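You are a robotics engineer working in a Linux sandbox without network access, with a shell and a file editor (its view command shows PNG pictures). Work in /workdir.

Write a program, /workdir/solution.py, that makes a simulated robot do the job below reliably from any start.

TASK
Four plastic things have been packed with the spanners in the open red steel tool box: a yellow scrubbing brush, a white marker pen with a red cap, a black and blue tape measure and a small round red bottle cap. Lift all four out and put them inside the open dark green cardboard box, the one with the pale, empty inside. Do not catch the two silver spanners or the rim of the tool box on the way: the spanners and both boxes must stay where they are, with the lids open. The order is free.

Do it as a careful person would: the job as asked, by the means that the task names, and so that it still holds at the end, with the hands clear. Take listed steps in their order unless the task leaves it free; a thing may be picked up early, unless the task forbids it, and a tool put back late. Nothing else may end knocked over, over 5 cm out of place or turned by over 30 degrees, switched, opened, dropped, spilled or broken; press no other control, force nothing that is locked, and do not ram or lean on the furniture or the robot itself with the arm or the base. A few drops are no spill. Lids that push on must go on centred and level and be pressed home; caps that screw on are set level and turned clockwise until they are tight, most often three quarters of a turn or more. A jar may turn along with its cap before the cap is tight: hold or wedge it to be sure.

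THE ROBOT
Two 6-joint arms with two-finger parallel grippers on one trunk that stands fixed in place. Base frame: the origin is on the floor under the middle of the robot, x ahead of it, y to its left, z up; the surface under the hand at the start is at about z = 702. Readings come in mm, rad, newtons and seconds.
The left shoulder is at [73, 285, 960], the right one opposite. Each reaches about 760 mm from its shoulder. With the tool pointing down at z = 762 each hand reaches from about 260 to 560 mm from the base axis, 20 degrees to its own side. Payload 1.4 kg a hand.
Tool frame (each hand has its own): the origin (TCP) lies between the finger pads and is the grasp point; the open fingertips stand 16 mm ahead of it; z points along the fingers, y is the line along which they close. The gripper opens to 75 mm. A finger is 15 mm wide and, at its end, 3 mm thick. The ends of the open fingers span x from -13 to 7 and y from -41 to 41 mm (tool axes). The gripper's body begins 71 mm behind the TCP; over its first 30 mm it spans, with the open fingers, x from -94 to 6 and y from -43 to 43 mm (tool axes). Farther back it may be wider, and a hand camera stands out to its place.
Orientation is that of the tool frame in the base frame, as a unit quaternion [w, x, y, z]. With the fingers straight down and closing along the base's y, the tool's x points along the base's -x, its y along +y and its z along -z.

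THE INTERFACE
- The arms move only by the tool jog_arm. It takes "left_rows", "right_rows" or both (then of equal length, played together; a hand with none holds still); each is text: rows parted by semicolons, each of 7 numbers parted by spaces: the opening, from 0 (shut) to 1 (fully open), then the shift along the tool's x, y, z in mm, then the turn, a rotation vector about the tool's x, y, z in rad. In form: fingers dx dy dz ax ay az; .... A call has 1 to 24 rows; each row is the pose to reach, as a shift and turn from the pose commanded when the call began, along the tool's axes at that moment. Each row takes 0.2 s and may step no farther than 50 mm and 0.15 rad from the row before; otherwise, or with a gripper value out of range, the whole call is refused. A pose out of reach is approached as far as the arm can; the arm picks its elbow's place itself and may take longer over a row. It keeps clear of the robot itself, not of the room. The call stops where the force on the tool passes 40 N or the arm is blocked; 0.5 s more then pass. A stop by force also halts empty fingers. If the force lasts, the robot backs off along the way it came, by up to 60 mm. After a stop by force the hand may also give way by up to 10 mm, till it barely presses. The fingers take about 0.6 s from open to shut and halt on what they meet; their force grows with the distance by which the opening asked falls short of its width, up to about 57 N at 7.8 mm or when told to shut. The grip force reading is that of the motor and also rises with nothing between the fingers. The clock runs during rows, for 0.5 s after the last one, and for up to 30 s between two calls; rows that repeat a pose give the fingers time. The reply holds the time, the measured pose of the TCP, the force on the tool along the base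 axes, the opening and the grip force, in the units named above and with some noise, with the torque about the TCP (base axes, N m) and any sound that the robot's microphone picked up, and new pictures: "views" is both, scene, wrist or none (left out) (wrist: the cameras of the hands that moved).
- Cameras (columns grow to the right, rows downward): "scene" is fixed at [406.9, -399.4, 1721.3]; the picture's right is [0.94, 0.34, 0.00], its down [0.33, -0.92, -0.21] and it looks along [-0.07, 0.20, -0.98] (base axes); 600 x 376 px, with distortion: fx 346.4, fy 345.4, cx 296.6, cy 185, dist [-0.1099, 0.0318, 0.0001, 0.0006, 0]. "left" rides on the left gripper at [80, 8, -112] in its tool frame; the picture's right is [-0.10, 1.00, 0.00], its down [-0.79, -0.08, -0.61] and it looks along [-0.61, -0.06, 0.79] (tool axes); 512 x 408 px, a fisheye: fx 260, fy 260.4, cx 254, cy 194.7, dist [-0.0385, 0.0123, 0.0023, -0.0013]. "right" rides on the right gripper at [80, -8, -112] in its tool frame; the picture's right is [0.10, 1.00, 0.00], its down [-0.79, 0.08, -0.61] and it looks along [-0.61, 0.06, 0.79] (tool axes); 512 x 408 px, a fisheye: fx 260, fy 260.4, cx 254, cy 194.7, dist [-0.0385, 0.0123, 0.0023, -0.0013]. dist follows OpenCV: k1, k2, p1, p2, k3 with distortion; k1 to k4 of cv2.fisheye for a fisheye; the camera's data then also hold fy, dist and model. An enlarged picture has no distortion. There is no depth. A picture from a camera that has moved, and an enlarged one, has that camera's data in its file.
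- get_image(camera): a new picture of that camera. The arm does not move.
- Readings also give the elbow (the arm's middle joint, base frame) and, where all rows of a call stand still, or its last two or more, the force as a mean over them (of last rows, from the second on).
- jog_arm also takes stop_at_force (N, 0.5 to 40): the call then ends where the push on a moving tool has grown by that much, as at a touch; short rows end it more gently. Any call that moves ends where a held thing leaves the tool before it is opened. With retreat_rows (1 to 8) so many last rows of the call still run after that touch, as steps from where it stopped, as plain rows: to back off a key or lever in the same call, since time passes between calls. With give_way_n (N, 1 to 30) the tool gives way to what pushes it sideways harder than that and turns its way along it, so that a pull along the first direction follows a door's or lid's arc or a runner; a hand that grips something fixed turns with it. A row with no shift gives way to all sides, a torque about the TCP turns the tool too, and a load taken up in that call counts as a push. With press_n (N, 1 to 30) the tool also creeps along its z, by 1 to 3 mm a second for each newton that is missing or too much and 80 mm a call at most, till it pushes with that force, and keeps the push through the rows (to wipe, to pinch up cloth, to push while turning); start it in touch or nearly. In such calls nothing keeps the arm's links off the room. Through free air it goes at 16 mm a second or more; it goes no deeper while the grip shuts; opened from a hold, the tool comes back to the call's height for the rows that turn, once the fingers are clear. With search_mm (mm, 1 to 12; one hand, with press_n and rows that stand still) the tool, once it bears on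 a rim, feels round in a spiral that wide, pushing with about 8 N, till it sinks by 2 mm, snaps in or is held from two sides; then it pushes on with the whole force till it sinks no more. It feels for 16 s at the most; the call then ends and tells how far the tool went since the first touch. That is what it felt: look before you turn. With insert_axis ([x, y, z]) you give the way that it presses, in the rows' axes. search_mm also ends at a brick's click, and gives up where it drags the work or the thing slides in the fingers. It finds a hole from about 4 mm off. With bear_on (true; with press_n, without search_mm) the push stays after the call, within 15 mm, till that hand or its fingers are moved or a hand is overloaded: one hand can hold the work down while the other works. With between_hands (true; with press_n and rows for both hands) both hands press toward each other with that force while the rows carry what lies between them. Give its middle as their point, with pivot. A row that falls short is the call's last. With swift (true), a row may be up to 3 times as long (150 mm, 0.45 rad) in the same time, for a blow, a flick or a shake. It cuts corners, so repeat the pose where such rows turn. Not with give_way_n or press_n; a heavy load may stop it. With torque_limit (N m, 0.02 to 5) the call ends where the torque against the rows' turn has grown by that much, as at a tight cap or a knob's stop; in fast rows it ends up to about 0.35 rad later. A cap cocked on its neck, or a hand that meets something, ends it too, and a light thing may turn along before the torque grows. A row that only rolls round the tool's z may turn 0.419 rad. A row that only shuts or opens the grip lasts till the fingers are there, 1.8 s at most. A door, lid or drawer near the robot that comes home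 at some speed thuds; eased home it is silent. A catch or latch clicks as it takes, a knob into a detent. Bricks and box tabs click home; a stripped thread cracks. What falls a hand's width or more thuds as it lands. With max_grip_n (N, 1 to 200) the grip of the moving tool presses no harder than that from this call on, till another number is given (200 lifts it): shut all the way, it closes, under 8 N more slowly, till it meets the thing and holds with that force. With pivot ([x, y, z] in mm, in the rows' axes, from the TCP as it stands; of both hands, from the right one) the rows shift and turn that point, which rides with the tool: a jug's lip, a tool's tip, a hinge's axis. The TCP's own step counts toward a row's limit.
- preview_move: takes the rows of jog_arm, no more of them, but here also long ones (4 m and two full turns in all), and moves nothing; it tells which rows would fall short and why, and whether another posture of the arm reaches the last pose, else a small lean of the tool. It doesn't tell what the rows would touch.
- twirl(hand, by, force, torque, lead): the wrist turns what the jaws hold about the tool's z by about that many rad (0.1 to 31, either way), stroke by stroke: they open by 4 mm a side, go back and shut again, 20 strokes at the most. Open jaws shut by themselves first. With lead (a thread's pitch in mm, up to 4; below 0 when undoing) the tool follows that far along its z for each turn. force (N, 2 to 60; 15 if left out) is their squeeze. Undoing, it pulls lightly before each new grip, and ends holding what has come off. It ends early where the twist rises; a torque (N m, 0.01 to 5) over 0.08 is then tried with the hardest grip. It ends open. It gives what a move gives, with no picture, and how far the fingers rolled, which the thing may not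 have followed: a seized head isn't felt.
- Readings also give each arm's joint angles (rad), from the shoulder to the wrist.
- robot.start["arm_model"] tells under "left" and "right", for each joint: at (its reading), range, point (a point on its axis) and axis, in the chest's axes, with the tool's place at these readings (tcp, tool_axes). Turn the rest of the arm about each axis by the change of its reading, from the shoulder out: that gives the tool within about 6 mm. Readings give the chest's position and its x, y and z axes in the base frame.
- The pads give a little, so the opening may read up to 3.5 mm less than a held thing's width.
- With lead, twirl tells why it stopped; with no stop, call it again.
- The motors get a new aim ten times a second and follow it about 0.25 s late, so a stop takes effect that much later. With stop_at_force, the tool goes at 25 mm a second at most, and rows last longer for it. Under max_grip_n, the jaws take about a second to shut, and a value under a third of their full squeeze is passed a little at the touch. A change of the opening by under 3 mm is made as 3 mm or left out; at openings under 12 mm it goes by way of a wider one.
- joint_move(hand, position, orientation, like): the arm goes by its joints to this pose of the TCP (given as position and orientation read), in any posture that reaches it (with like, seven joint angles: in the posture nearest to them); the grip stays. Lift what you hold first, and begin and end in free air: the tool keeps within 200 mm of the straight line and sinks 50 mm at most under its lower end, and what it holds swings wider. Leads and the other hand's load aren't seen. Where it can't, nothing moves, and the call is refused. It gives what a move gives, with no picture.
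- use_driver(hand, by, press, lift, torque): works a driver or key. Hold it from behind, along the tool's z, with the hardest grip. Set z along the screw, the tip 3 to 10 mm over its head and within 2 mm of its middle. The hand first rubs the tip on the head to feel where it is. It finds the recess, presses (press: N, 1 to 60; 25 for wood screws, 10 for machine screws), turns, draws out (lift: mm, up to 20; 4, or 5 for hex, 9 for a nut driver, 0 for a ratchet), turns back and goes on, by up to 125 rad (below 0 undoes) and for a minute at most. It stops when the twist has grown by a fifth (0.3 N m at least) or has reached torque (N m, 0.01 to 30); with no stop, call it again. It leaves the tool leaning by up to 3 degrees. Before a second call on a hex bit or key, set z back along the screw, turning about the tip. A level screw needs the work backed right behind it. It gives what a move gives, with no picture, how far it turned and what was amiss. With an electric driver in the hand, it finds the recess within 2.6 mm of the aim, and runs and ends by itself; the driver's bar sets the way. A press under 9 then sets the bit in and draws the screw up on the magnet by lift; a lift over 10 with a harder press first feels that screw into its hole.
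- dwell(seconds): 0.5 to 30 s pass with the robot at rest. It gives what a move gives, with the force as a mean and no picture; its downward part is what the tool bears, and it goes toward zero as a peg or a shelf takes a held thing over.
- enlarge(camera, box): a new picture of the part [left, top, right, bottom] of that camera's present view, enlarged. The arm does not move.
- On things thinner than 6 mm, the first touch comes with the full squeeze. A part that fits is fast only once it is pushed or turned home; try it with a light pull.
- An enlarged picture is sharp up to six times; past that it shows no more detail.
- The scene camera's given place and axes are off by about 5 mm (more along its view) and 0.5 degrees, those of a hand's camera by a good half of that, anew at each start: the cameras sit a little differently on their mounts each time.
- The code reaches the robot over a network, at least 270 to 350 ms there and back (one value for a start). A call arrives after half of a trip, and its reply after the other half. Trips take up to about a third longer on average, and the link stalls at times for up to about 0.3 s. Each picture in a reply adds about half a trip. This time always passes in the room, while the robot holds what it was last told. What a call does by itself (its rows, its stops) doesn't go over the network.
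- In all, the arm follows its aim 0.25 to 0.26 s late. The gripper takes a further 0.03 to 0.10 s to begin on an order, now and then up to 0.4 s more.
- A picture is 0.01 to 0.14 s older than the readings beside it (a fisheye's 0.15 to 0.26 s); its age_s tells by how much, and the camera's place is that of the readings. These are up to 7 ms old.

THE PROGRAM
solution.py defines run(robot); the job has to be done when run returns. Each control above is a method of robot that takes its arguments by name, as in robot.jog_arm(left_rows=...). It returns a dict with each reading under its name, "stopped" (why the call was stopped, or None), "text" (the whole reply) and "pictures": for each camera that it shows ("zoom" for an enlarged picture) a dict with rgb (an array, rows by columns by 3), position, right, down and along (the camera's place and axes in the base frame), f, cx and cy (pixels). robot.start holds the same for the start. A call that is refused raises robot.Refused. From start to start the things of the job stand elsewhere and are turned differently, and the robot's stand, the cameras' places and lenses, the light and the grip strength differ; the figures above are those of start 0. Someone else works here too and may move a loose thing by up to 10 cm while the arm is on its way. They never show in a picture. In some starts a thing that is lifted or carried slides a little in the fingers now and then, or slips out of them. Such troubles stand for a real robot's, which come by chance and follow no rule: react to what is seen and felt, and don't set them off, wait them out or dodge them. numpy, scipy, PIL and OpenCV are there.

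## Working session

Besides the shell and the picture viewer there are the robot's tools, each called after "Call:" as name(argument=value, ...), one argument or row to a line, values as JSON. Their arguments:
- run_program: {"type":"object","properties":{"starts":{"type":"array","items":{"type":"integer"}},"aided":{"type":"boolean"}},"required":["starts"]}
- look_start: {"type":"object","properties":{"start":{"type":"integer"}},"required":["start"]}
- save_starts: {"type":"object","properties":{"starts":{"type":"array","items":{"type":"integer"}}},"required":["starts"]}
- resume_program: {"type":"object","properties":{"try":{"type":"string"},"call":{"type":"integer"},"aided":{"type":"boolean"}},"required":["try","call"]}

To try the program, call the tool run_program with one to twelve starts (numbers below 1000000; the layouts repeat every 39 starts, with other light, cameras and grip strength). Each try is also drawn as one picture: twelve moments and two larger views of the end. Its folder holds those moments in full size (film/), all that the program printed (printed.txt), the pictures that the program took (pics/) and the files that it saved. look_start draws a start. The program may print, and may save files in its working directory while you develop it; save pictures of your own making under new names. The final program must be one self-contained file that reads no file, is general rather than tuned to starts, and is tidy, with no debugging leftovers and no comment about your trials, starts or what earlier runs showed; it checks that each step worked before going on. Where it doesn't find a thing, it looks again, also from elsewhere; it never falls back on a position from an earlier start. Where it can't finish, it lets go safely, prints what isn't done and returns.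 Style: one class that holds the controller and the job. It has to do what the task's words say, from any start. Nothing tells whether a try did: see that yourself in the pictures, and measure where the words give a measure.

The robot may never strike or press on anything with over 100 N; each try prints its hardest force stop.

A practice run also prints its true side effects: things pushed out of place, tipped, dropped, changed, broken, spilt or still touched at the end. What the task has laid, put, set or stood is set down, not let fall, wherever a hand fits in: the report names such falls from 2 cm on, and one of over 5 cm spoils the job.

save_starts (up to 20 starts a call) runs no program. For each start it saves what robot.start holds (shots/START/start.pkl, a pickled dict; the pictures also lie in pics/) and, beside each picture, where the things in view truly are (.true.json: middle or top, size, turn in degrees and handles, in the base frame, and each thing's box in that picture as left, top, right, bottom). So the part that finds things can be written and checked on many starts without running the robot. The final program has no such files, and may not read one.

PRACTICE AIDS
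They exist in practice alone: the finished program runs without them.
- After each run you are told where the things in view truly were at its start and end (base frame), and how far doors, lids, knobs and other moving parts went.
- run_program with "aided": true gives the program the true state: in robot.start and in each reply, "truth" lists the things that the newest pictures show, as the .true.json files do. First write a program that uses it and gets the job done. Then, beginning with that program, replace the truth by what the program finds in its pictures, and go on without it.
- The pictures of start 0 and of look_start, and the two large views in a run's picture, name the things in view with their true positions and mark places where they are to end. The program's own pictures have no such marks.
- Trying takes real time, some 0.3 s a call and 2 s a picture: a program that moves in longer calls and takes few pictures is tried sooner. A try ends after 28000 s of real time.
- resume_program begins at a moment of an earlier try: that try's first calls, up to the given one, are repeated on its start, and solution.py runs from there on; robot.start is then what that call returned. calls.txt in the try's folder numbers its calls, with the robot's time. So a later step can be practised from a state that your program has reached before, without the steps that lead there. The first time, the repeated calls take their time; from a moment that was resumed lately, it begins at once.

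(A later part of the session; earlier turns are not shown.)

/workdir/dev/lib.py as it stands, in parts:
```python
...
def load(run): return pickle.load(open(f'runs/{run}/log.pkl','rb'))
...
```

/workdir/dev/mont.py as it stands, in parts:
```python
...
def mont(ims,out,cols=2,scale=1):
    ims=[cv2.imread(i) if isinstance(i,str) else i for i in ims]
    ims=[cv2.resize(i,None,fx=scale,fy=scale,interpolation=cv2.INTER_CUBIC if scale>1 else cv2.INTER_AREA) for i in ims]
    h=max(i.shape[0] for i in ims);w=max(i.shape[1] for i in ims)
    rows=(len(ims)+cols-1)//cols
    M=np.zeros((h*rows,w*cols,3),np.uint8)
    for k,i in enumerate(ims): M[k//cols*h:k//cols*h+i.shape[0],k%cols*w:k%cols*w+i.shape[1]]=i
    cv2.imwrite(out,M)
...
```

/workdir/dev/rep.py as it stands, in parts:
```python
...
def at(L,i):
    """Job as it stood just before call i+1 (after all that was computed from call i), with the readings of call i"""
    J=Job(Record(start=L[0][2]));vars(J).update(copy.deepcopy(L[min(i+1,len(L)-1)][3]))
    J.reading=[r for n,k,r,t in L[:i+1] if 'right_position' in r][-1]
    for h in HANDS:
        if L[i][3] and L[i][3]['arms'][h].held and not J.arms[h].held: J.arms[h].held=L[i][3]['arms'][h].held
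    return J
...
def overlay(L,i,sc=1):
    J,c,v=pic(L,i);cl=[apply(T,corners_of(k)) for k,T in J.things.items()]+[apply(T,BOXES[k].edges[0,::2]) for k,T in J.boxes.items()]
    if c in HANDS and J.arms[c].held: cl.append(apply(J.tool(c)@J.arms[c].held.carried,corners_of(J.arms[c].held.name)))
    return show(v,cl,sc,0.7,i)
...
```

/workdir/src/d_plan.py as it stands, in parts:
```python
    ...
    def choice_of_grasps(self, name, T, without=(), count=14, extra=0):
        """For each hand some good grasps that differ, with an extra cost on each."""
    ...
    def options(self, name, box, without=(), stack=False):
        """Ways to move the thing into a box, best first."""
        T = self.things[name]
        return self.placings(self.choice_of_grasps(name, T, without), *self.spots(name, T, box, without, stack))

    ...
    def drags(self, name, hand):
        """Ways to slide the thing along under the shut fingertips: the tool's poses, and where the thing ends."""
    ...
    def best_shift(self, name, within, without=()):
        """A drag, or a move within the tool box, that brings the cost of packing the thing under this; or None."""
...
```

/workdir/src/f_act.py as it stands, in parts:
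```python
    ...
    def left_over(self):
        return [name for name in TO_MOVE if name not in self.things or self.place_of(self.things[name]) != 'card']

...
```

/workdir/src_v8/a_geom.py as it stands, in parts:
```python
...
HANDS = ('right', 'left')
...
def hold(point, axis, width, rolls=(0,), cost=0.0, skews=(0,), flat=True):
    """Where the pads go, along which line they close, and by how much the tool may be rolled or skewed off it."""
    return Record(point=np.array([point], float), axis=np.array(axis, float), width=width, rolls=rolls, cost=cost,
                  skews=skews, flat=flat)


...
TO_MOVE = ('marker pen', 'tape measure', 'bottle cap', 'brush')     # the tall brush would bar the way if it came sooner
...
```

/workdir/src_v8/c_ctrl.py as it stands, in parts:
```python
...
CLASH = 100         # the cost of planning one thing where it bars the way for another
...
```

```bash
cd /workdir && for s in 3911 3924; do echo == $s; grep -vE "\] (register|box|map|fingers|straight|landing|load) " runs/023_start$s/debug.txt | cut -c1-190 | head -60; done
```

```text
== 3911
[5 24s] bottle [ 700.3 -305.1] 5729.89
[5 24s] bottle [998.7 -83.8] 1537.01
[5 24s] found brush steel [605.3 -45.9 705. ] -89.59 1.0
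[5 24s] found tape measure steel [374.5 -12.5 705. ] 90.58 1.0
[5 24s] found marker pen steel [486.7 -50.5 714.2] -89.65 1.0
[5 24s] found bottle cap steel [ 376.1 -100.4  716. ] -11.0 1.0
[5 24s] found long spanner steel [550.5 -11.5 705. ] -89.53 1.0
[5 24s] found short spanner steel [434.9 -40.7 705. ] -89.54 1.0
[5 24s] pack [('brus', 14.9), ('tape', 6.6), ('mark', 15.2), ('bott', 16.3)] 62.42
[5 24s] pack [('brus', 15.6), ('tape', 3.8), ('mark', 15.7), ('bott', 11.2)] 53.7
[5 24s] move marker pen right 7.33 15.74 width 16.5 to [ 555.7 -313.4  714.2]
[9 90s] recheck tape measure 1.01 0.63 0.7 [ 0.7 -2.6]
[9 90s] recheck bottle cap 0.88 0.85 0.89 [-0.7  1.2]
[10 93s] recheck tape measure 1.0 0.42 0.49 [-0.3 -3.2]
[10 93s] recheck marker pen 0.58 0.2 0.26 [ 0.  -1.1]
[10 93s] recheck bottle cap 0.47 0.48 0.64 [-3.8  2.5]
[13 99s] grip marker pen 16.0 [-0.3  1.4 -1.3]
[17 112s] put marker pen [-1.1  0.5 -0.6] [-2.3, 0.0, 3.1] 15.8
[23 122s] recheck brush 1.0 0.87 0.87 [ 0.3 -0.2]
[23 122s] recheck tape measure 1.0 0.85 0.87 [-0.2 -0.8]
[23 122s] recheck bottle cap 0.99 0.81 0.81 [-0.5 -0.3]
[23 122s] recheck long spanner 1.0 0.82 0.83 [-0.8 -0.3]
[23 122s] recheck short spanner 0.99 0.82 0.81 [ 0.4 -0.5]
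[23 122s] recheck marker pen 1.0 0.06 0.72 [8.  4.7]
[23 122s] found marker pen card [ 563.  -308.3  714.2] -19.87 1.0
[23 122s] pack [('brus', 11.6), ('tape', 4.2), ('bott', 9.9)] 29.55
[23 122s] pack [('brus', 11.5), ('tape', 4.3), ('bott', 10.0)] 28.94
[23 122s] move tape measure right 1.3 4.26 width 32 to [ 562.6 -350.3  705. ]
[26 172s] recheck brush 0.52 0.84 0.82 [2.1 9. ]
[26 172s] recheck tape measure 0.99 0.77 0.8 [ 0.7 -3.5]
[26 172s] recheck bottle cap 0.97 0.71 0.77 [ 0.2 -2. ]
[27 175s] recheck tape measure 0.99 0.77 0.81 [ 0.4 -3.3]
[27 175s] recheck bottle cap 0.64 0.76 0.93 [ 0.  -2.1]
[29 181s] grip tape measure 31.8 [-0.6 -0.3  0.1]
[30 184s] DROP tape measure height 238.69
[31 186s] PRINT Trouble: dropped on purpose
[31 186s] 
[36 192s] recheck brush 1.0 0.24 0.79 [15.8 -0.4]
[36 192s] recheck bottle cap 0.99 0.82 0.83 [-0.4 -0.2]
[36 192s] recheck long spanner 1.0 0.58 0.82 [-3.8  1.2]
[36 192s] recheck short spanner 1.0 0.79 0.79 [0.3 0.5]
[36 192s] recheck marker pen 0.89 0.69 0.74 [-0.7  1. ]
[36 192s] found brush steel [623.5 -45.8 705. ] -103.59 1.0
[36 192s] found tape measure steel [646.4  69.1 705. ] -173.54 1.0
[36 192s] pack [('brus', 10.4), ('tape', 21.5), ('bott', 9.0)] 43.39
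[36 192s] pack [('brus', 10.2), ('tape', 21.5), ('bott', 8.8)] 43.29
[36 192s] move bottle cap right 2.89 8.77 width 40 to [ 457.7 -322.6  716. ]
[38 247s] recheck bottle cap 1.0 0.77 0.8 [ 0.7 -0.5]
[38 247s] recheck brush 0.51 0.88 0.9 [ 1.8 -1.4]
[39 250s] recheck bottle cap 1.01 0.71 0.74 [ 0.5 -0.6]
[42 258s] grip bottle cap 38.5 [-1.   0.1 -2.2]
[46 270s] put bottle cap [ 0.9  0.4 -0.1] [-3.5, 0.7, 2.9] 38.5
[52 280s] recheck long spanner 1.0 0.82 0.82 [0.5 0.4]
[52 280s] recheck short spanner 1.0 0.79 0.79 [0.3 0.6]
[52 280s] recheck marker pen 0.77 0.78 0.76 [-1.4 -0.7]
[52 280s] recheck brush 1.0 0.9 0.9 [-0.   0.2]
[52 280s] recheck tape measure 0.96 0.9 0.89 [-3.7 -0.9]
[52 280s] recheck bottle cap 1.0 0.68 0.84 [3.2 1.8]
[52 280s] pack [('brus', 13.1), ('tape', 21.9)] 37.27
[52 280s] pack [('brus', 12.7), ('tape', 22.3)] 36.88
== 3924
[5 22s] bottle [ 656.  -307.1] 8278.09
[5 22s] found brush steel [661.5   2.4 705. ] -90.38 1.0
[5 22s] found tape measure steel [430.4  37.3 705. ] 89.76 1.0
[5 22s] found marker pen steel [542.3  -2.1 714.2] -90.4 1.0
[5 22s] found bottle cap steel [431.4 -51.9 716. ] 4.37 1.0
[5 22s] found long spanner steel [606.5  37.2 705. ] -90.14 1.0
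[5 22s] found short spanner steel [490.9   9.7 705. ] -90.57 1.0
[5 22s] pack [('brus', 8.7), ('tape', 14.1), ('mark', 6.8), ('bott', 13.3)] 53.87
[5 22s] pack [('brus', 10.0), ('tape', 11.1), ('mark', 6.6), ('bott', 10.0)] 47.13
[5 22s] move marker pen right 5.13 6.64 width 16.5 to [ 492.4 -310.5  714.2]
[9 86s] recheck brush 0.84 0.89 0.91 [ 3.2 -0.1]
[9 86s] recheck tape measure 1.0 0.19 0.41 [  5.5 -10.3]
[9 86s] recheck marker pen 0.89 0.68 0.71 [-0.1  1.1]
[9 86s] recheck bottle cap 0.7 0.85 0.92 [-0.2 -1.3]
[10 89s] recheck brush 0.51 0.83 0.88 [4.1 2.3]
[10 89s] recheck tape measure 0.72 0.34 0.54 [-0.6  8.7]
[10 89s] recheck marker pen 0.67 0.38 0.45 [0.4 2.5]
[13 96s] grip marker pen 18.9 [0.7 0.9 0.3]
[17 108s] put marker pen [ 1.9  0.1 -0.7] [-2.5, -0.4, 3.7] 19.0
[23 119s] recheck brush 1.0 0.94 0.94 [-0.  -0.4]
[23 119s] recheck tape measure 1.0 0.89 0.91 [ 0.4 -0.2]
[23 119s] recheck bottle cap 1.0 0.84 0.86 [-0.3  0.1]
[23 119s] recheck long spanner 0.96 0.79 0.78 [-0.5  0.2]
[23 119s] recheck short spanner 1.0 0.7 0.72 [0.1 0. ]
[23 119s] recheck marker pen 1.0 0.48 0.79 [ 4.8 -2.9]
[23 119s] pack [('brus', 13.1), ('tape', 10.2), ('bott', 11.1)] 36.05
[23 119s] pack [('brus', 13.3), ('tape', 9.9), ('bott', 10.2)] 35.17
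[23 119s] move tape measure right 1.23 9.9 width 32 to [ 416.6 -280.2  705. ]
[25 157s] recheck brush 1.0 0.93 0.94 [2.1 0.8]
[25 157s] recheck tape measure 0.83 0.79 0.81 [ 2.2 -2. ]
[25 157s] recheck bottle cap 1.0 0.76 0.77 [-0.4  0.2]
[26 160s] recheck tape measure 0.99 0.82 0.85 [ 0.4 -2.6]
[26 160s] recheck bottle cap 0.61 0.83 0.92 [ 0.1 -1. ]
[28 164s] grip tape measure 31.9 [-1.6 -0.8 -0.6]
[29 167s] DROP tape measure height 126.18
[30 169s] PRINT Trouble: dropped on purpose
[30 169s] 
[34 175s] recheck brush 1.0 0.94 0.94 [-0.1 -0.4]
[34 175s] recheck bottle cap 1.0 0.84 0.86 [-0.3  0.3]
[34 175s] recheck long spanner 0.96 0.8 0.8 [-0.5 -0.1]
[34 175s] recheck short spanner 1.0 0.16 0.2 [-2.4  1. ]
[34 175s] recheck marker pen 1.0 0.79 0.8 [ 0.4 -0.1]
[34 175s] found tape measure steel [475.6 -52.1 720. ] 87.08 0.0
[34 175s] found short spanner steel [488.2   9.5 705. ] -93.85 1.0
[34 175s] pack [('brus', 13.1), ('tape', 44.5), ('bott', 11.5)] 240.24
[34 175s] pack [('brus', 13.3), ('tape', 43.1), ('bott', 11.3)] 238.89
[34 175s] move bottle cap right 6.28 11.33 width 40 to [ 485.9 -274.6  716. ]
[36 222s] recheck brush 0.77 0.87 0.88 [1.7 0.6]
[36 222s] recheck bottle cap 0.99 0.7 0.73 [-0.4 -1.3]
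[36 222s] recheck tape measure 0.85 0.85 0.96 [2.7 7. ]
[37 225s] recheck tape measure 0.5 0.75 0.9 [4.2 7.3]
[39 230s] grip bottle cap 39.0 [-1.  -0.4 -1. ]
[44 245s] put bottle cap [-1.9 -0.  -0.2] [-3.7, -0.8, 4.0] 39.0
[51 258s] recheck brush 1.0 0.94 0.94 [-0.2 -0.2]
[51 258s] recheck long spanner 0.96 0.8 0.8 [-0.6 -0.1]
[51 258s] recheck marker pen 0.94 0.77 0.78 [ 0.5 -0.3]
[51 258s] recheck tape measure 1.0 0.98 0.98 [-0.2 -0.1]
[51 258s] recheck short spanner 0.65 0.6 0.61 [ 0.2 -0. ]
[51 258s] pack [('brus', 15.1), ('tape', 45.0)] 250.95
[51 258s] pack [('brus', 14.9), ('tape', 44.6)] 250.33
```

```bash
cd /workdir && cat dev/rep.py dev/t_state.py dev/lastpic.py
```

```text
from lib import *
import lib; lib.job(); from lib import *
import copy
def at(L,i):
    """Job as it stood just before call i+1 (after all that was computed from call i), with the readings of call i"""
    J=Job(Record(start=L[0][2]));vars(J).update(copy.deepcopy(L[min(i+1,len(L)-1)][3]))
    J.reading=[r for n,k,r,t in L[:i+1] if 'right_position' in r][-1]
    for h in HANDS:
        if L[i][3] and L[i][3]['arms'][h].held and not J.arms[h].held: J.arms[h].held=L[i][3]['arms'][h].held
    return J
def pic(L,i):
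    J=at(L,i);c,p=list(L[i][2]['pictures'].items())[-1]
    return J,c,(J.hand_view(c,p) if c in HANDS else view_of(p))
def overlay(L,i,sc=1):
    J,c,v=pic(L,i);cl=[apply(T,corners_of(k)) for k,T in J.things.items()]+[apply(T,BOXES[k].edges[0,::2]) for k,T in J.boxes.items()]
    if c in HANDS and J.arms[c].held: cl.append(apply(J.tool(c)@J.arms[c].held.carried,corners_of(J.arms[c].held.name)))
    return show(v,cl,sc,0.7,i)
if __name__=='__main__':
    L=load(sys.argv[1]);mont([overlay(L,int(i),0.85 if L[int(i)][0]=='enlarge' else 1) for i in sys.argv[2:]],'v/a.png',3)
"""plan from a logged state: RUN call name"""
from rep import *
L=load(sys.argv[1]);J=at(L,int(sys.argv[2]));name=sys.argv[3];T=J.things[name];t=time.time()
print([(g.hand[0],round(g.cost,1),g.opening,g.hold.point[0].tolist()) for g in J.choice_of_grasps(name,T)])
o=J.options(name,T,'card');print(len(o),o and round(o[0].cost,1),round(time.time()-t,1))
w=J.best_shift(name,min([x.grasp.cost for x in o],default=40));print(w and (hasattr(w,'tools'),w.cost,w.after,diff(w.thing,T)),round(time.time()-t,1))
"""last zoom of the green box (with believed poses) for several runs"""
from rep import *
ims=[]
for r in sys.argv[1:]:
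    L=load(r);idx=[i for i,e in enumerate(L) if e[0]=='get_image' and e[1]['camera']=='scene'][-1]+1
    J,c,v=pic(L,idx);ims.append(show(v,[],0.85,0.7,r))
mont(ims,'v/a.png',3)
```

```bash
cd /workdir && for s in 3911 3924; do echo == $s; grep -vE "\] (register|box|map|fingers|straight|landing|load|recheck) " runs/023_start$s/debug.txt | cut -c1-190 | tail -n +22 | head -50; done;  for s in 3920 3925; do echo == $s; grep -vE "\] (register|box|map|fingers|straight|landing|load|recheck|pack) " runs/023_start$s/debug.txt | grep -v '\] $' | cut -c1-150 | tail -n +8 | head -80; done
```

```text
== 3911
[36 192s] found brush steel [623.5 -45.8 705. ] -103.59 1.0
[36 192s] found tape measure steel [646.4  69.1 705. ] -173.54 1.0
[36 192s] pack [('brus', 10.4), ('tape', 21.5), ('bott', 9.0)] 43.39
[36 192s] pack [('brus', 10.2), ('tape', 21.5), ('bott', 8.8)] 43.29
[36 192s] move bottle cap right 2.89 8.77 width 40 to [ 457.7 -322.6  716. ]
[42 258s] grip bottle cap 38.5 [-1.   0.1 -2.2]
[46 270s] put bottle cap [ 0.9  0.4 -0.1] [-3.5, 0.7, 2.9] 38.5
[52 280s] pack [('brus', 13.1), ('tape', 21.9)] 37.27
[52 280s] pack [('brus', 12.7), ('tape', 22.3)] 36.88
[52 280s] move brush right 5.66 12.68 width 26 to [ 497.3 -399.7  705. ]
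[59 336s] grip brush 23.2 [2.  4.2 3.7]
[64 351s] put brush [ 0.3 -0.1 -2.9] [-3.6, 0.4, -0.2] 23.0
[73 362s] found tape measure steel [644.   69.1 705. ] -177.09 1.0
[73 362s] drag tape measure right 27.16 12.97 [-45.  -77.9] [47.4 47.4]
[86 418s] found tape measure steel [638.7  67.7 705. ] -173.74 1.0
[86 418s] drag tape measure right 22.23 12.44 [-45.  -77.9] [46.1 46.1]
[99 464s] found tape measure steel [637.2  67.9 705. ] -173.06 1.0
[99 464s] drag tape measure right 27.9 13.72 [-32.5 -56.3] [45.8 45.8]
[114 513s] found tape measure steel [634.7  68.1 705. ] -171.76 1.0
[117 513s] found tape measure steel [634.8  68.2 705. ] -172.77 1.0
[120 513s] found tape measure steel [635.4  68.  705. ] -172.05 1.0
[123 513s] found tape measure steel [635.1  68.3 705. ] -173.44 1.0
[123 513s] drag tape measure right 26.83 12.44 [-45.  -77.9] [45.6 45.6]
[130 579s] PRINT Trouble: the right arm is 30 mm off its path
[130 579s] 
[135 590s] found tape measure steel [634.1  68.8 705. ] -172.02 1.0
[138 590s] found tape measure steel [634.2  68.6 705. ] -172.01 1.0
[138 590s] PRINT Not in the green box: tape measure
[138 590s] end real 1877 cpu 353
== 3924
[34 175s] pack [('brus', 13.1), ('tape', 44.5), ('bott', 11.5)] 240.24
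[34 175s] pack [('brus', 13.3), ('tape', 43.1), ('bott', 11.3)] 238.89
[34 175s] move bottle cap right 6.28 11.33 width 40 to [ 485.9 -274.6  716. ]
[39 230s] grip bottle cap 39.0 [-1.  -0.4 -1. ]
[44 245s] put bottle cap [-1.9 -0.  -0.2] [-3.7, -0.8, 4.0] 39.0
[51 258s] pack [('brus', 15.1), ('tape', 45.0)] 250.95
[51 258s] pack [('brus', 14.9), ('tape', 44.6)] 250.33
[51 258s] move brush right 3.47 14.86 width 26 to [ 459.  -348.4  705. ]
[59 308s] grip brush 24.6 [1.1 0.8 1. ]
[63 322s] put brush [ 1.5  0.7 -2.2] [-1.0, -0.2, 2.9] 24.1
[72 332s] found tape measure steel [475.4 -51.6 720. ] 86.18 0.0
[72 332s] found short spanner steel [488.3  10.4 705. ] -93.64 1.0
[75 332s] found tape measure steel [475.3 -52.  720. ] 86.44 0.0
[75 332s] found short spanner steel [488.3  10.2 705. ] -94.12 1.0
[78 332s] found tape measure steel [475.2 -52.  720. ] 86.54 0.0
[78 332s] found short spanner steel [488.2   9.7 705. ] -93.91 1.0
[81 332s] found tape measure steel [475.7 -52.1 720. ] 88.43 0.0
[81 332s] found short spanner steel [488.3  10.  705. ] -93.87 1.0
[84 332s] found tape measure steel [476.  -51.5 720. ] 86.0 0.0
[84 332s] found short spanner steel [488.3   9.7 705. ] -93.85 1.0
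[87 332s] found tape measure steel [475.2 -51.8 720. ] 86.37 0.0
[87 332s] found short spanner steel [488.3   9.8 705. ] -93.88 1.0
[90 332s] found tape measure steel [476.  -51.6 720. ] 86.06 0.0
[90 332s] found short spanner steel [488.4   9.7 705. ] -93.89 1.0
[93 332s] found tape measure steel [476.  -52.4 720. ] 87.85 0.0
[93 332s] found short spanner steel [488.2   9.6 705. ] -94.1 1.0
[96 332s] found tape measure steel [476.  -52.4 720. ] 87.88 0.0
[96 332s] found short spanner steel [488.2   9.8 705. ] -93.85 1.0
[96 332s] PRINT Not in the green box: tape measure
[96 332s] end real 1640 cpu 281
== 3920
[5 24s] found short spanner steel [510.3 162.  705. ] -90.41 1.0
[5 24s] move marker pen left 3.76 12.82 width 16.5 to [476.3 -93.8 714.2]
[11 92s] PRINT Trouble: the marker pen is not where it was
[16 103s] found marker pen steel [605.4 205.2 714.2] -87.01 1.0
[16 103s] move marker pen left 7.64 20.93 width 16.5 to [472.7 -91.5 714.2]
[23 164s] grip marker pen 16.0 [ 0.2  1.4 -1.1]
[27 176s] put marker pen [ 1.8 -1.8 -0.8] [0.1, 0.0, 1.0] 15.6
[34 192s] move tape measure left 2.57 7.01 width 32 to [435.7 -77.9 705. ]
[39 245s] grip tape measure 32.0 [ 0.4 -0.4 -1.3]
[40 247s] DROP tape measure height 114.02
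[41 249s] PRINT Trouble: dropped on purpose
[45 256s] found tape measure steel [490.9 135.5 705. ] -111.01 1.0
[45 256s] found bottle cap steel [446.3  94.  716. ] 6.95 1.0
[45 256s] found short spanner steel [513.1 163.2 705. ] -87.14 1.0
[45 256s] move tape measure left 2.31 6.71 width 32 to [438.2 -79.2 705. ]
[50 306s] grip tape measure 32.4 [ 0.  -0.4 -1.5]
[55 320s] put tape measure [ 2.6 -2.6  4.3] [-3.8, 3.3, 1.6] 32.0
[62 334s] move bottle cap left 9.07 17.87 width 40 to [ 496.  -191.7  716. ]
[69 376s] grip bottle cap 41.0 [-0.7  0.2 -0.8]
[74 389s] put bottle cap [ 2.6 -0.9  4.3] [-4.1, 6.8, 4.7] 40.6
[81 407s] found bottle cap card [ 499.8 -200.6  716. ] 122.55 1.0
[81 407s] move brush left 2.91 14.09 width 26 to [ 411.  -142.2  705. ]
[88 443s] grip brush 24.2 [ 1.   1.2 -0.1]
[89 446s] PRINT Trouble: the left arm was stopped: stopped in row 8 (left hand): the held thing left the tool; the commanded pose is now the measured 
[94 455s] found brush steel [661.8 161.5 748.1] -88.27 -0.37
[97 455s] found brush steel [662.6 161.3 748.1] -88.01 -0.37
[100 455s] found brush steel [661.8 163.3 748.1] -88.21 -0.37
[103 455s] found brush steel [662.7 161.2 748.1] -88.13 -0.37
[106 455s] found brush steel [661.9 161.5 748.1] -88.41 -0.37
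[109 455s] found brush steel [662.8 162.3 748.1] -88.16 -0.37
[112 455s] found brush steel [661.8 161.9 748.1] -88.17 -0.37
[115 455s] found brush steel [661.8 161.5 748.1] -88.37 -0.37
[118 455s] found brush steel [661.8 161.4 748.1] -88.23 -0.37
[121 455s] found brush steel [661.9 162.3 748.1] -88.34 -0.37
[124 455s] found brush steel [662.7 160.8 748.1] -87.91 -0.37
[127 455s] found brush steel [662.8 161.6 748.1] -88.36 -0.37
[127 455s] PRINT Not in the green box: brush
[127 455s] end real 1878 cpu 375
== 3925
[5 26s] found short spanner steel [549.8  66.9 705. ] -90.35 1.0
[5 26s] move marker pen right 16.35 29.85 width 16.5 to [ 609.6 -289.7  714.2]
[13 120s] grip marker pen 0.0 [ 0.  -0.3 -0.5]
[16 138s] PRINT Trouble: the right hand did not get hold of the marker pen
[19 138s] found marker pen steel [598.  117.1 714.2] -90.89 1.0
[19 138s] drag marker pen left 5.03 10.32 [ -6.9 -39.4] [26.4 26.4]
[34 190s] found marker pen steel [578.7 109.8 714.2] -94.64 1.0
[34 190s] move marker pen left 9.71 18.22 width 16.5 to [609.5  46.2 714.2]
[40 232s] grip marker pen 17.9 [1.8 0.9 0.4]
[41 234s] PRINT Trouble: the left arm was stopped: stopped in row 5 (left hand): the held thing left the tool; the commanded pose is now the measured 
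[46 244s] found marker pen steel [597.9 101.8 714.2] -95.16 1.0
[46 244s] drag marker pen left 3.3 11.57 [ -6.9 -39.4] [26.7 26.7]
[59 308s] found marker pen steel [577.7  88.  714.2] -99.77 1.0
[59 308s] move tape measure right 5.22 5.56 width 32 to [ 555.9 -321.6  705. ]
[65 365s] grip tape measure 32.5 [-0.7 -0.8 -0.2]
[66 368s] DROP tape measure height 150.46
[67 369s] PRINT Trouble: dropped on purpose
[72 378s] found tape measure steel [528.3  23.9 705. ] 94.41 1.0
[72 378s] found short spanner steel [553.4  63.1 705. ] -89.45 1.0
[72 378s] move tape measure right 5.31 7.61 width 32 to [ 548.1 -322.4  705. ]
[79 443s] grip tape measure 32.0 [-0.1  0.7  1.2]
[84 461s] put tape measure [ 1.9 -0.2  1.3] [-2.0, 0.8, 2.9] 31.7
[90 472s] found tape measure card [ 557.5 -321.9  705. ] -175.97 1.0
[90 472s] move bottle cap right 8.69 19.95 width 40 to [ 621.8 -319.1  716. ]
[99 532s] grip bottle cap 21.6 [-0.6 -1.2 -0.6]
[103 545s] put bottle cap [2.  0.4 8. ] [-5.7, -0.5, 5.9] 21.3
[110 558s] found bottle cap card [ 633.5 -309.7  716. ] 2.44 1.0
[110 558s] move brush left 6.75 20.42 width 26 to [483.8  53.  705. ]
[116 597s] grip brush 22.6 [-1.5  1.2 -1.1]
[122 612s] put brush [ 4.9 -2.1  9. ] [0.2, 1.9, 3.4] 16.4
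[129 628s] found brush steel [578.6 105.5 748.1] 117.49 -0.37
[129 628s] found marker pen steel [606.9  90.2 714.2] -51.9 1.0
[129 628s] found short spanner steel [499.8  61.  705. ] -63.35 1.0
[129 628s] found bottle cap card [ 634.5 -309.5  716. ] -20.02 1.0
[129 628s] move tape measure right 13.25 21.18 width 68 to [ 539.5 -361.9  705. ]
[135 661s] grip tape measure 71.5 [-0.4 -0.7  1.5]
[138 668s] put tape measure [ 1.1  0.2 -3.5] [-0.5, 0.5, 0.3] 71.5
[145 682s] found brush steel [579.2 104.6 748.1] 116.73 -0.37
[145 682s] found bottle cap card [ 634.1 -309.7  716. ] 26.84 1.0
[145 682s] move brush right 6.98 19.0 width 37 to [ 549.5 -320.3  748.1]
[152 727s] grip brush 0.0 [-0.8 -7.2 -3.2]
[155 743s] PRINT Trouble: the right hand did not get hold of the brush
[158 743s] found brush steel [581.6  92.7 748.1] -63.13 -0.37
[158 743s] found bottle cap card [ 634.3 -309.7  716. ] 0.75 1.0
[158 743s] move brush right 6.52 17.23 width 37 to [ 529.8 -260.1  748.1]
[164 784s] PRINT Trouble: the right hand does not get to the brush
[169 798s] found brush steel [581.8  92.6 748.1] -63.22 -0.37
[169 798s] found bottle cap card [ 634.5 -309.6  716. ] 25.01 1.0
[169 798s] move brush right 6.62 16.68 width 37 to [ 526.8 -260.   748.1]
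[176 859s] grip brush 0.0 [ 1.   8.7 -1.9]
[179 874s] PRINT Trouble: the right hand did not get hold of the brush
[182 874s] found brush steel [582.1  91.8 748.1] -63.46 -0.37
[182 874s] found bottle cap card [ 633.8 -309.6  716. ] 25.13 1.0
[182 874s] move brush right 6.63 17.16 width 37 to [ 525.9 -260.7  748.1]
[189 939s] grip brush 0.0 [ 1.6  7.6 -3. ]
[192 954s] PRINT Trouble: the right hand did not get hold of the brush
[195 954s] found brush steel [582.1  91.6 748.1] -63.47 -0.37
[195 954s] found bottle cap card [ 634.3 -309.7  716. ] 4.07 1.0
[195 954s] move brush right 6.66 16.84 width 37 to [ 526.2 -260.1  748.1]
[202 1018s] grip brush 0.0 [ 1.2  6.7 -2.7]
[205 1033s] PRINT Trouble: the right hand did not get hold of the brush
[208 1033s] found brush steel [466.   38.2 748.1] -61.82 -0.37
[208 1033s] found bottle cap card [ 634.1 -309.6  716. ] 6.4 1.0
[208 1033s] move marker pen left 7.33 15.54 width 16.5 to [609.5  46.1 714.2]
[214 1078s] grip marker pen 15.6 [-0.5 -2.  -0.8]
[218 1091s] put marker pen [ 0.5  0.3 -0.1] [-4.8, 1.9, 2.2] 15.6
[225 1106s] found brush steel [466.7  38.3 748.1] -62.61 -0.37
[225 1106s] found bottle cap card [ 634.4 -309.7  716. ] 25.13 1.0
[225 1106s] move brush right 6.63 19.92 width 37 to [ 524.4 -260.5  748.1]
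[231 1151s] grip brush 37.4 [ 0.5  0.8 -0.3]
[237 1168s] PRINT Trouble: the right arm is 40 mm off its path
[243 1193s] put brush [ 8.8  2.6 17.9] [0.8, -0.6, 7.1] 35.1
[250 1206s] found brush steel [586.   96.3 748.1] 112.9 -0.37
[250 1206s] found tape measure card [ 530.4 -362.   705. ] -166.52 1.0
[250 1206s] found bottle cap card [ 635.  -312.1  716. ] 24.33 1.0
[250 1206s] move brush right 7.06 20.18 width 37 to [ 528.8 -252.   748.1]
[258 1264s] grip brush 0.0 [-0.7 -3.3  1.4]
[261 1278s] PRINT Trouble: the right hand did not get hold of the brush
[264 1278s] found brush steel [576.   85.4 748.1] 113.21 -0.37
[264 1278s] found short spanner steel [492.2  51.2 705. ] -70.0 1.0
```

```bash
cd /workdir && cat > dev/t_s2.py <<'EOF'
"""plan from a logged state: RUN call name"""
from rep import *
L=load(sys.argv[1]);J=at(L,int(sys.argv[2]));name=sys.argv[3];T=J.things[name];t=time.time()
packed=[n for n in TO_MOVE if n not in J.left_over()]
print('packed',packed,'pose',T[:3,3],T[2,2])
print([(g.hand[0],round(float(g.cost),1),g.hold.width) for g in J.choice_of_grasps(name,T)])
f=lambda o:(len(o),o and (round(float(o[0].grasp.cost),1),round(float(o[0].cost),1)))
print('floor',f(J.options(name,'card')),'stack',f(J.options(name,'card',stack=True)),'empty',f(J.options(name,'card',packed)),'steel',f(J.options(name,'steel')))
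for h in HANDS: print(h,sorted([round(float(w.cost),1) for w in J.drags(name,h)])[:12])
for wo in ((),packed):
    w=J.best_shift(name,CLASH,wo);print(w and (hasattr(w,'tools'),w.cost,w.after,(w.thing-T)[:2,3]),round(time.time()-t,1))
EOF
(./py dev/t_s2.py 023_start3924 34 'tape measure' > /tmp/a.txt 2>&1 &  ./py dev/t_s2.py 023_start3920 94 brush; wait; cat /tmp/a.txt); ./py dev/rep.py 023_start3924 34 36 37
```

```text
packed ['marker pen'] pose [475.6 -52.1 720. ] 6.123233995736766e-17
[]
floor (0, []) stack (0, []) empty (0, []) steel (0, [])
right [36.0, 36.1, 37.1, 38.0, 38.5, 40.3, inf, inf, inf, inf, inf, inf]
left [36.1, 36.1, 36.1, 36.1, 36.3, 36.6, 36.7, 36.8, 37.2, 37.8, 38.1, 38.5]
None 6.8
None 9.5Traceback (most recent call last):
  File "/workdir/dev/t_s2.py", line 3, in <module>
    L=load(sys.argv[1]);J=at(L,int(sys.argv[2]));name=sys.argv[3];T=J.things[name];t=time.time()
                                                                    ~~~~~~~~^^^^^^
KeyError: 'brush'
```

View /workdir/v/a.png

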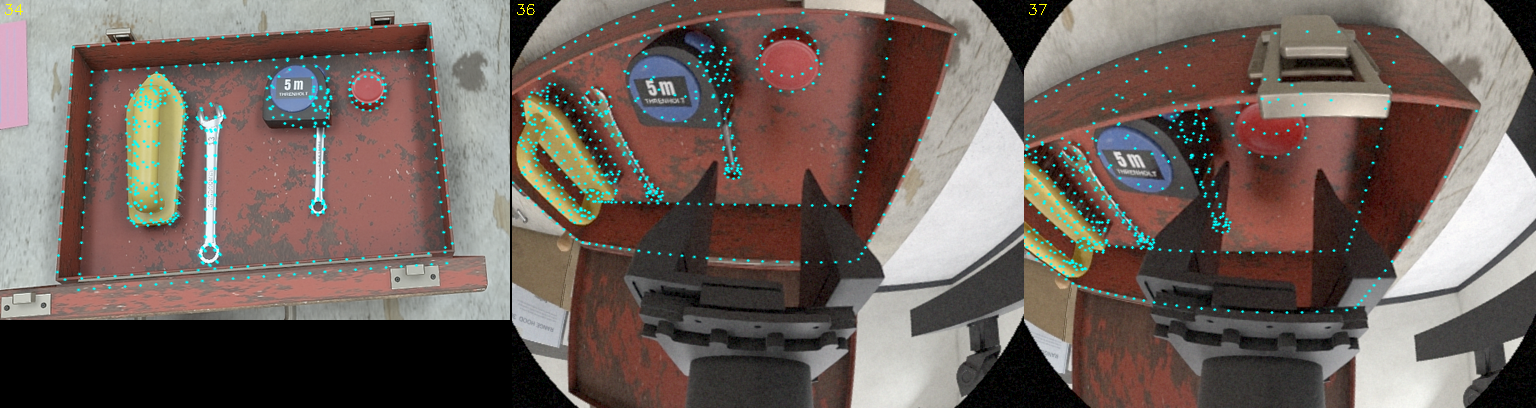

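```bash
cd /workdir && sed -n 125,156p runs/023_start3925/calls.txt | cut -c1-110 | grep -nE "wrist|enlarge" ; ./py - <<'EOF'
from rep import *
L=load('023_start3925')
idx=[i for i in range(143,153) if L[i][2].get('pictures')]
print(idx)
mont([overlay(L,i,0.85 if L[i][0]=='enlarge' else 1) for i in [145]+idx[-3:]+[158,129]],'v/a.png',3)
EOF
grep -E "^\[(14[5-9]|15[0-5]) " runs/023_start3925/debug.txt
```

```text
4:128 628.7 s enlarge
5:129 629.7 s enlarge
20:144 683.2 s enlarge
21:145 684.2 s enlarge
[143, 144, 145, 148, 149]
[145 682s] map steel False [608.5  76.7] -0.07 0.99
[145 682s] recheck long spanner 1.0 0.72 0.74 [ 0.3 -1. ]
[145 682s] recheck brush 1.0 0.52 0.53 [-0.  -0.4]
[145 682s] recheck marker pen 1.0 0.9 0.91 [-0.7  0.4]
[145 682s] recheck short spanner 1.02 0.89 0.89 [0. 0.]
[145 682s] recheck bottle cap 0.93 0.5 0.51 [-0.3  0.3]
[145 682s] recheck tape measure 0.97 0.85 0.85 [-1.  1.]
[145 682s] found brush steel [579.2 104.6 748.1] 116.73 -0.37
[145 682s] found bottle cap card [ 634.1 -309.7  716. ] 26.84 1.0
[145 682s] pack [('brus', 17.3), ('mark', 31.5)] 206.48
[145 682s] pack [('brus', 19.0), ('mark', 28.8)] 204.56
[145 682s] move brush right 6.98 19.0 width 37 to [ 549.5 -320.3  748.1]
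[148 716s] register 141 [-0.7 -2.4 -2.1]
[148 716s] recheck brush 0.68 0.36 0.45 [-4.   1.3]
[149 719s] register 139 [-1.   0.2 -0.1]
[149 719s] recheck brush 0.92 0.25 0.63 [-9.9 -4.6]
[152 727s] grip brush 0.0 [-0.8 -7.2 -3.2]
[155 743s] PRINT Trouble: the right hand did not get hold of the brush
[155 743s] 
```

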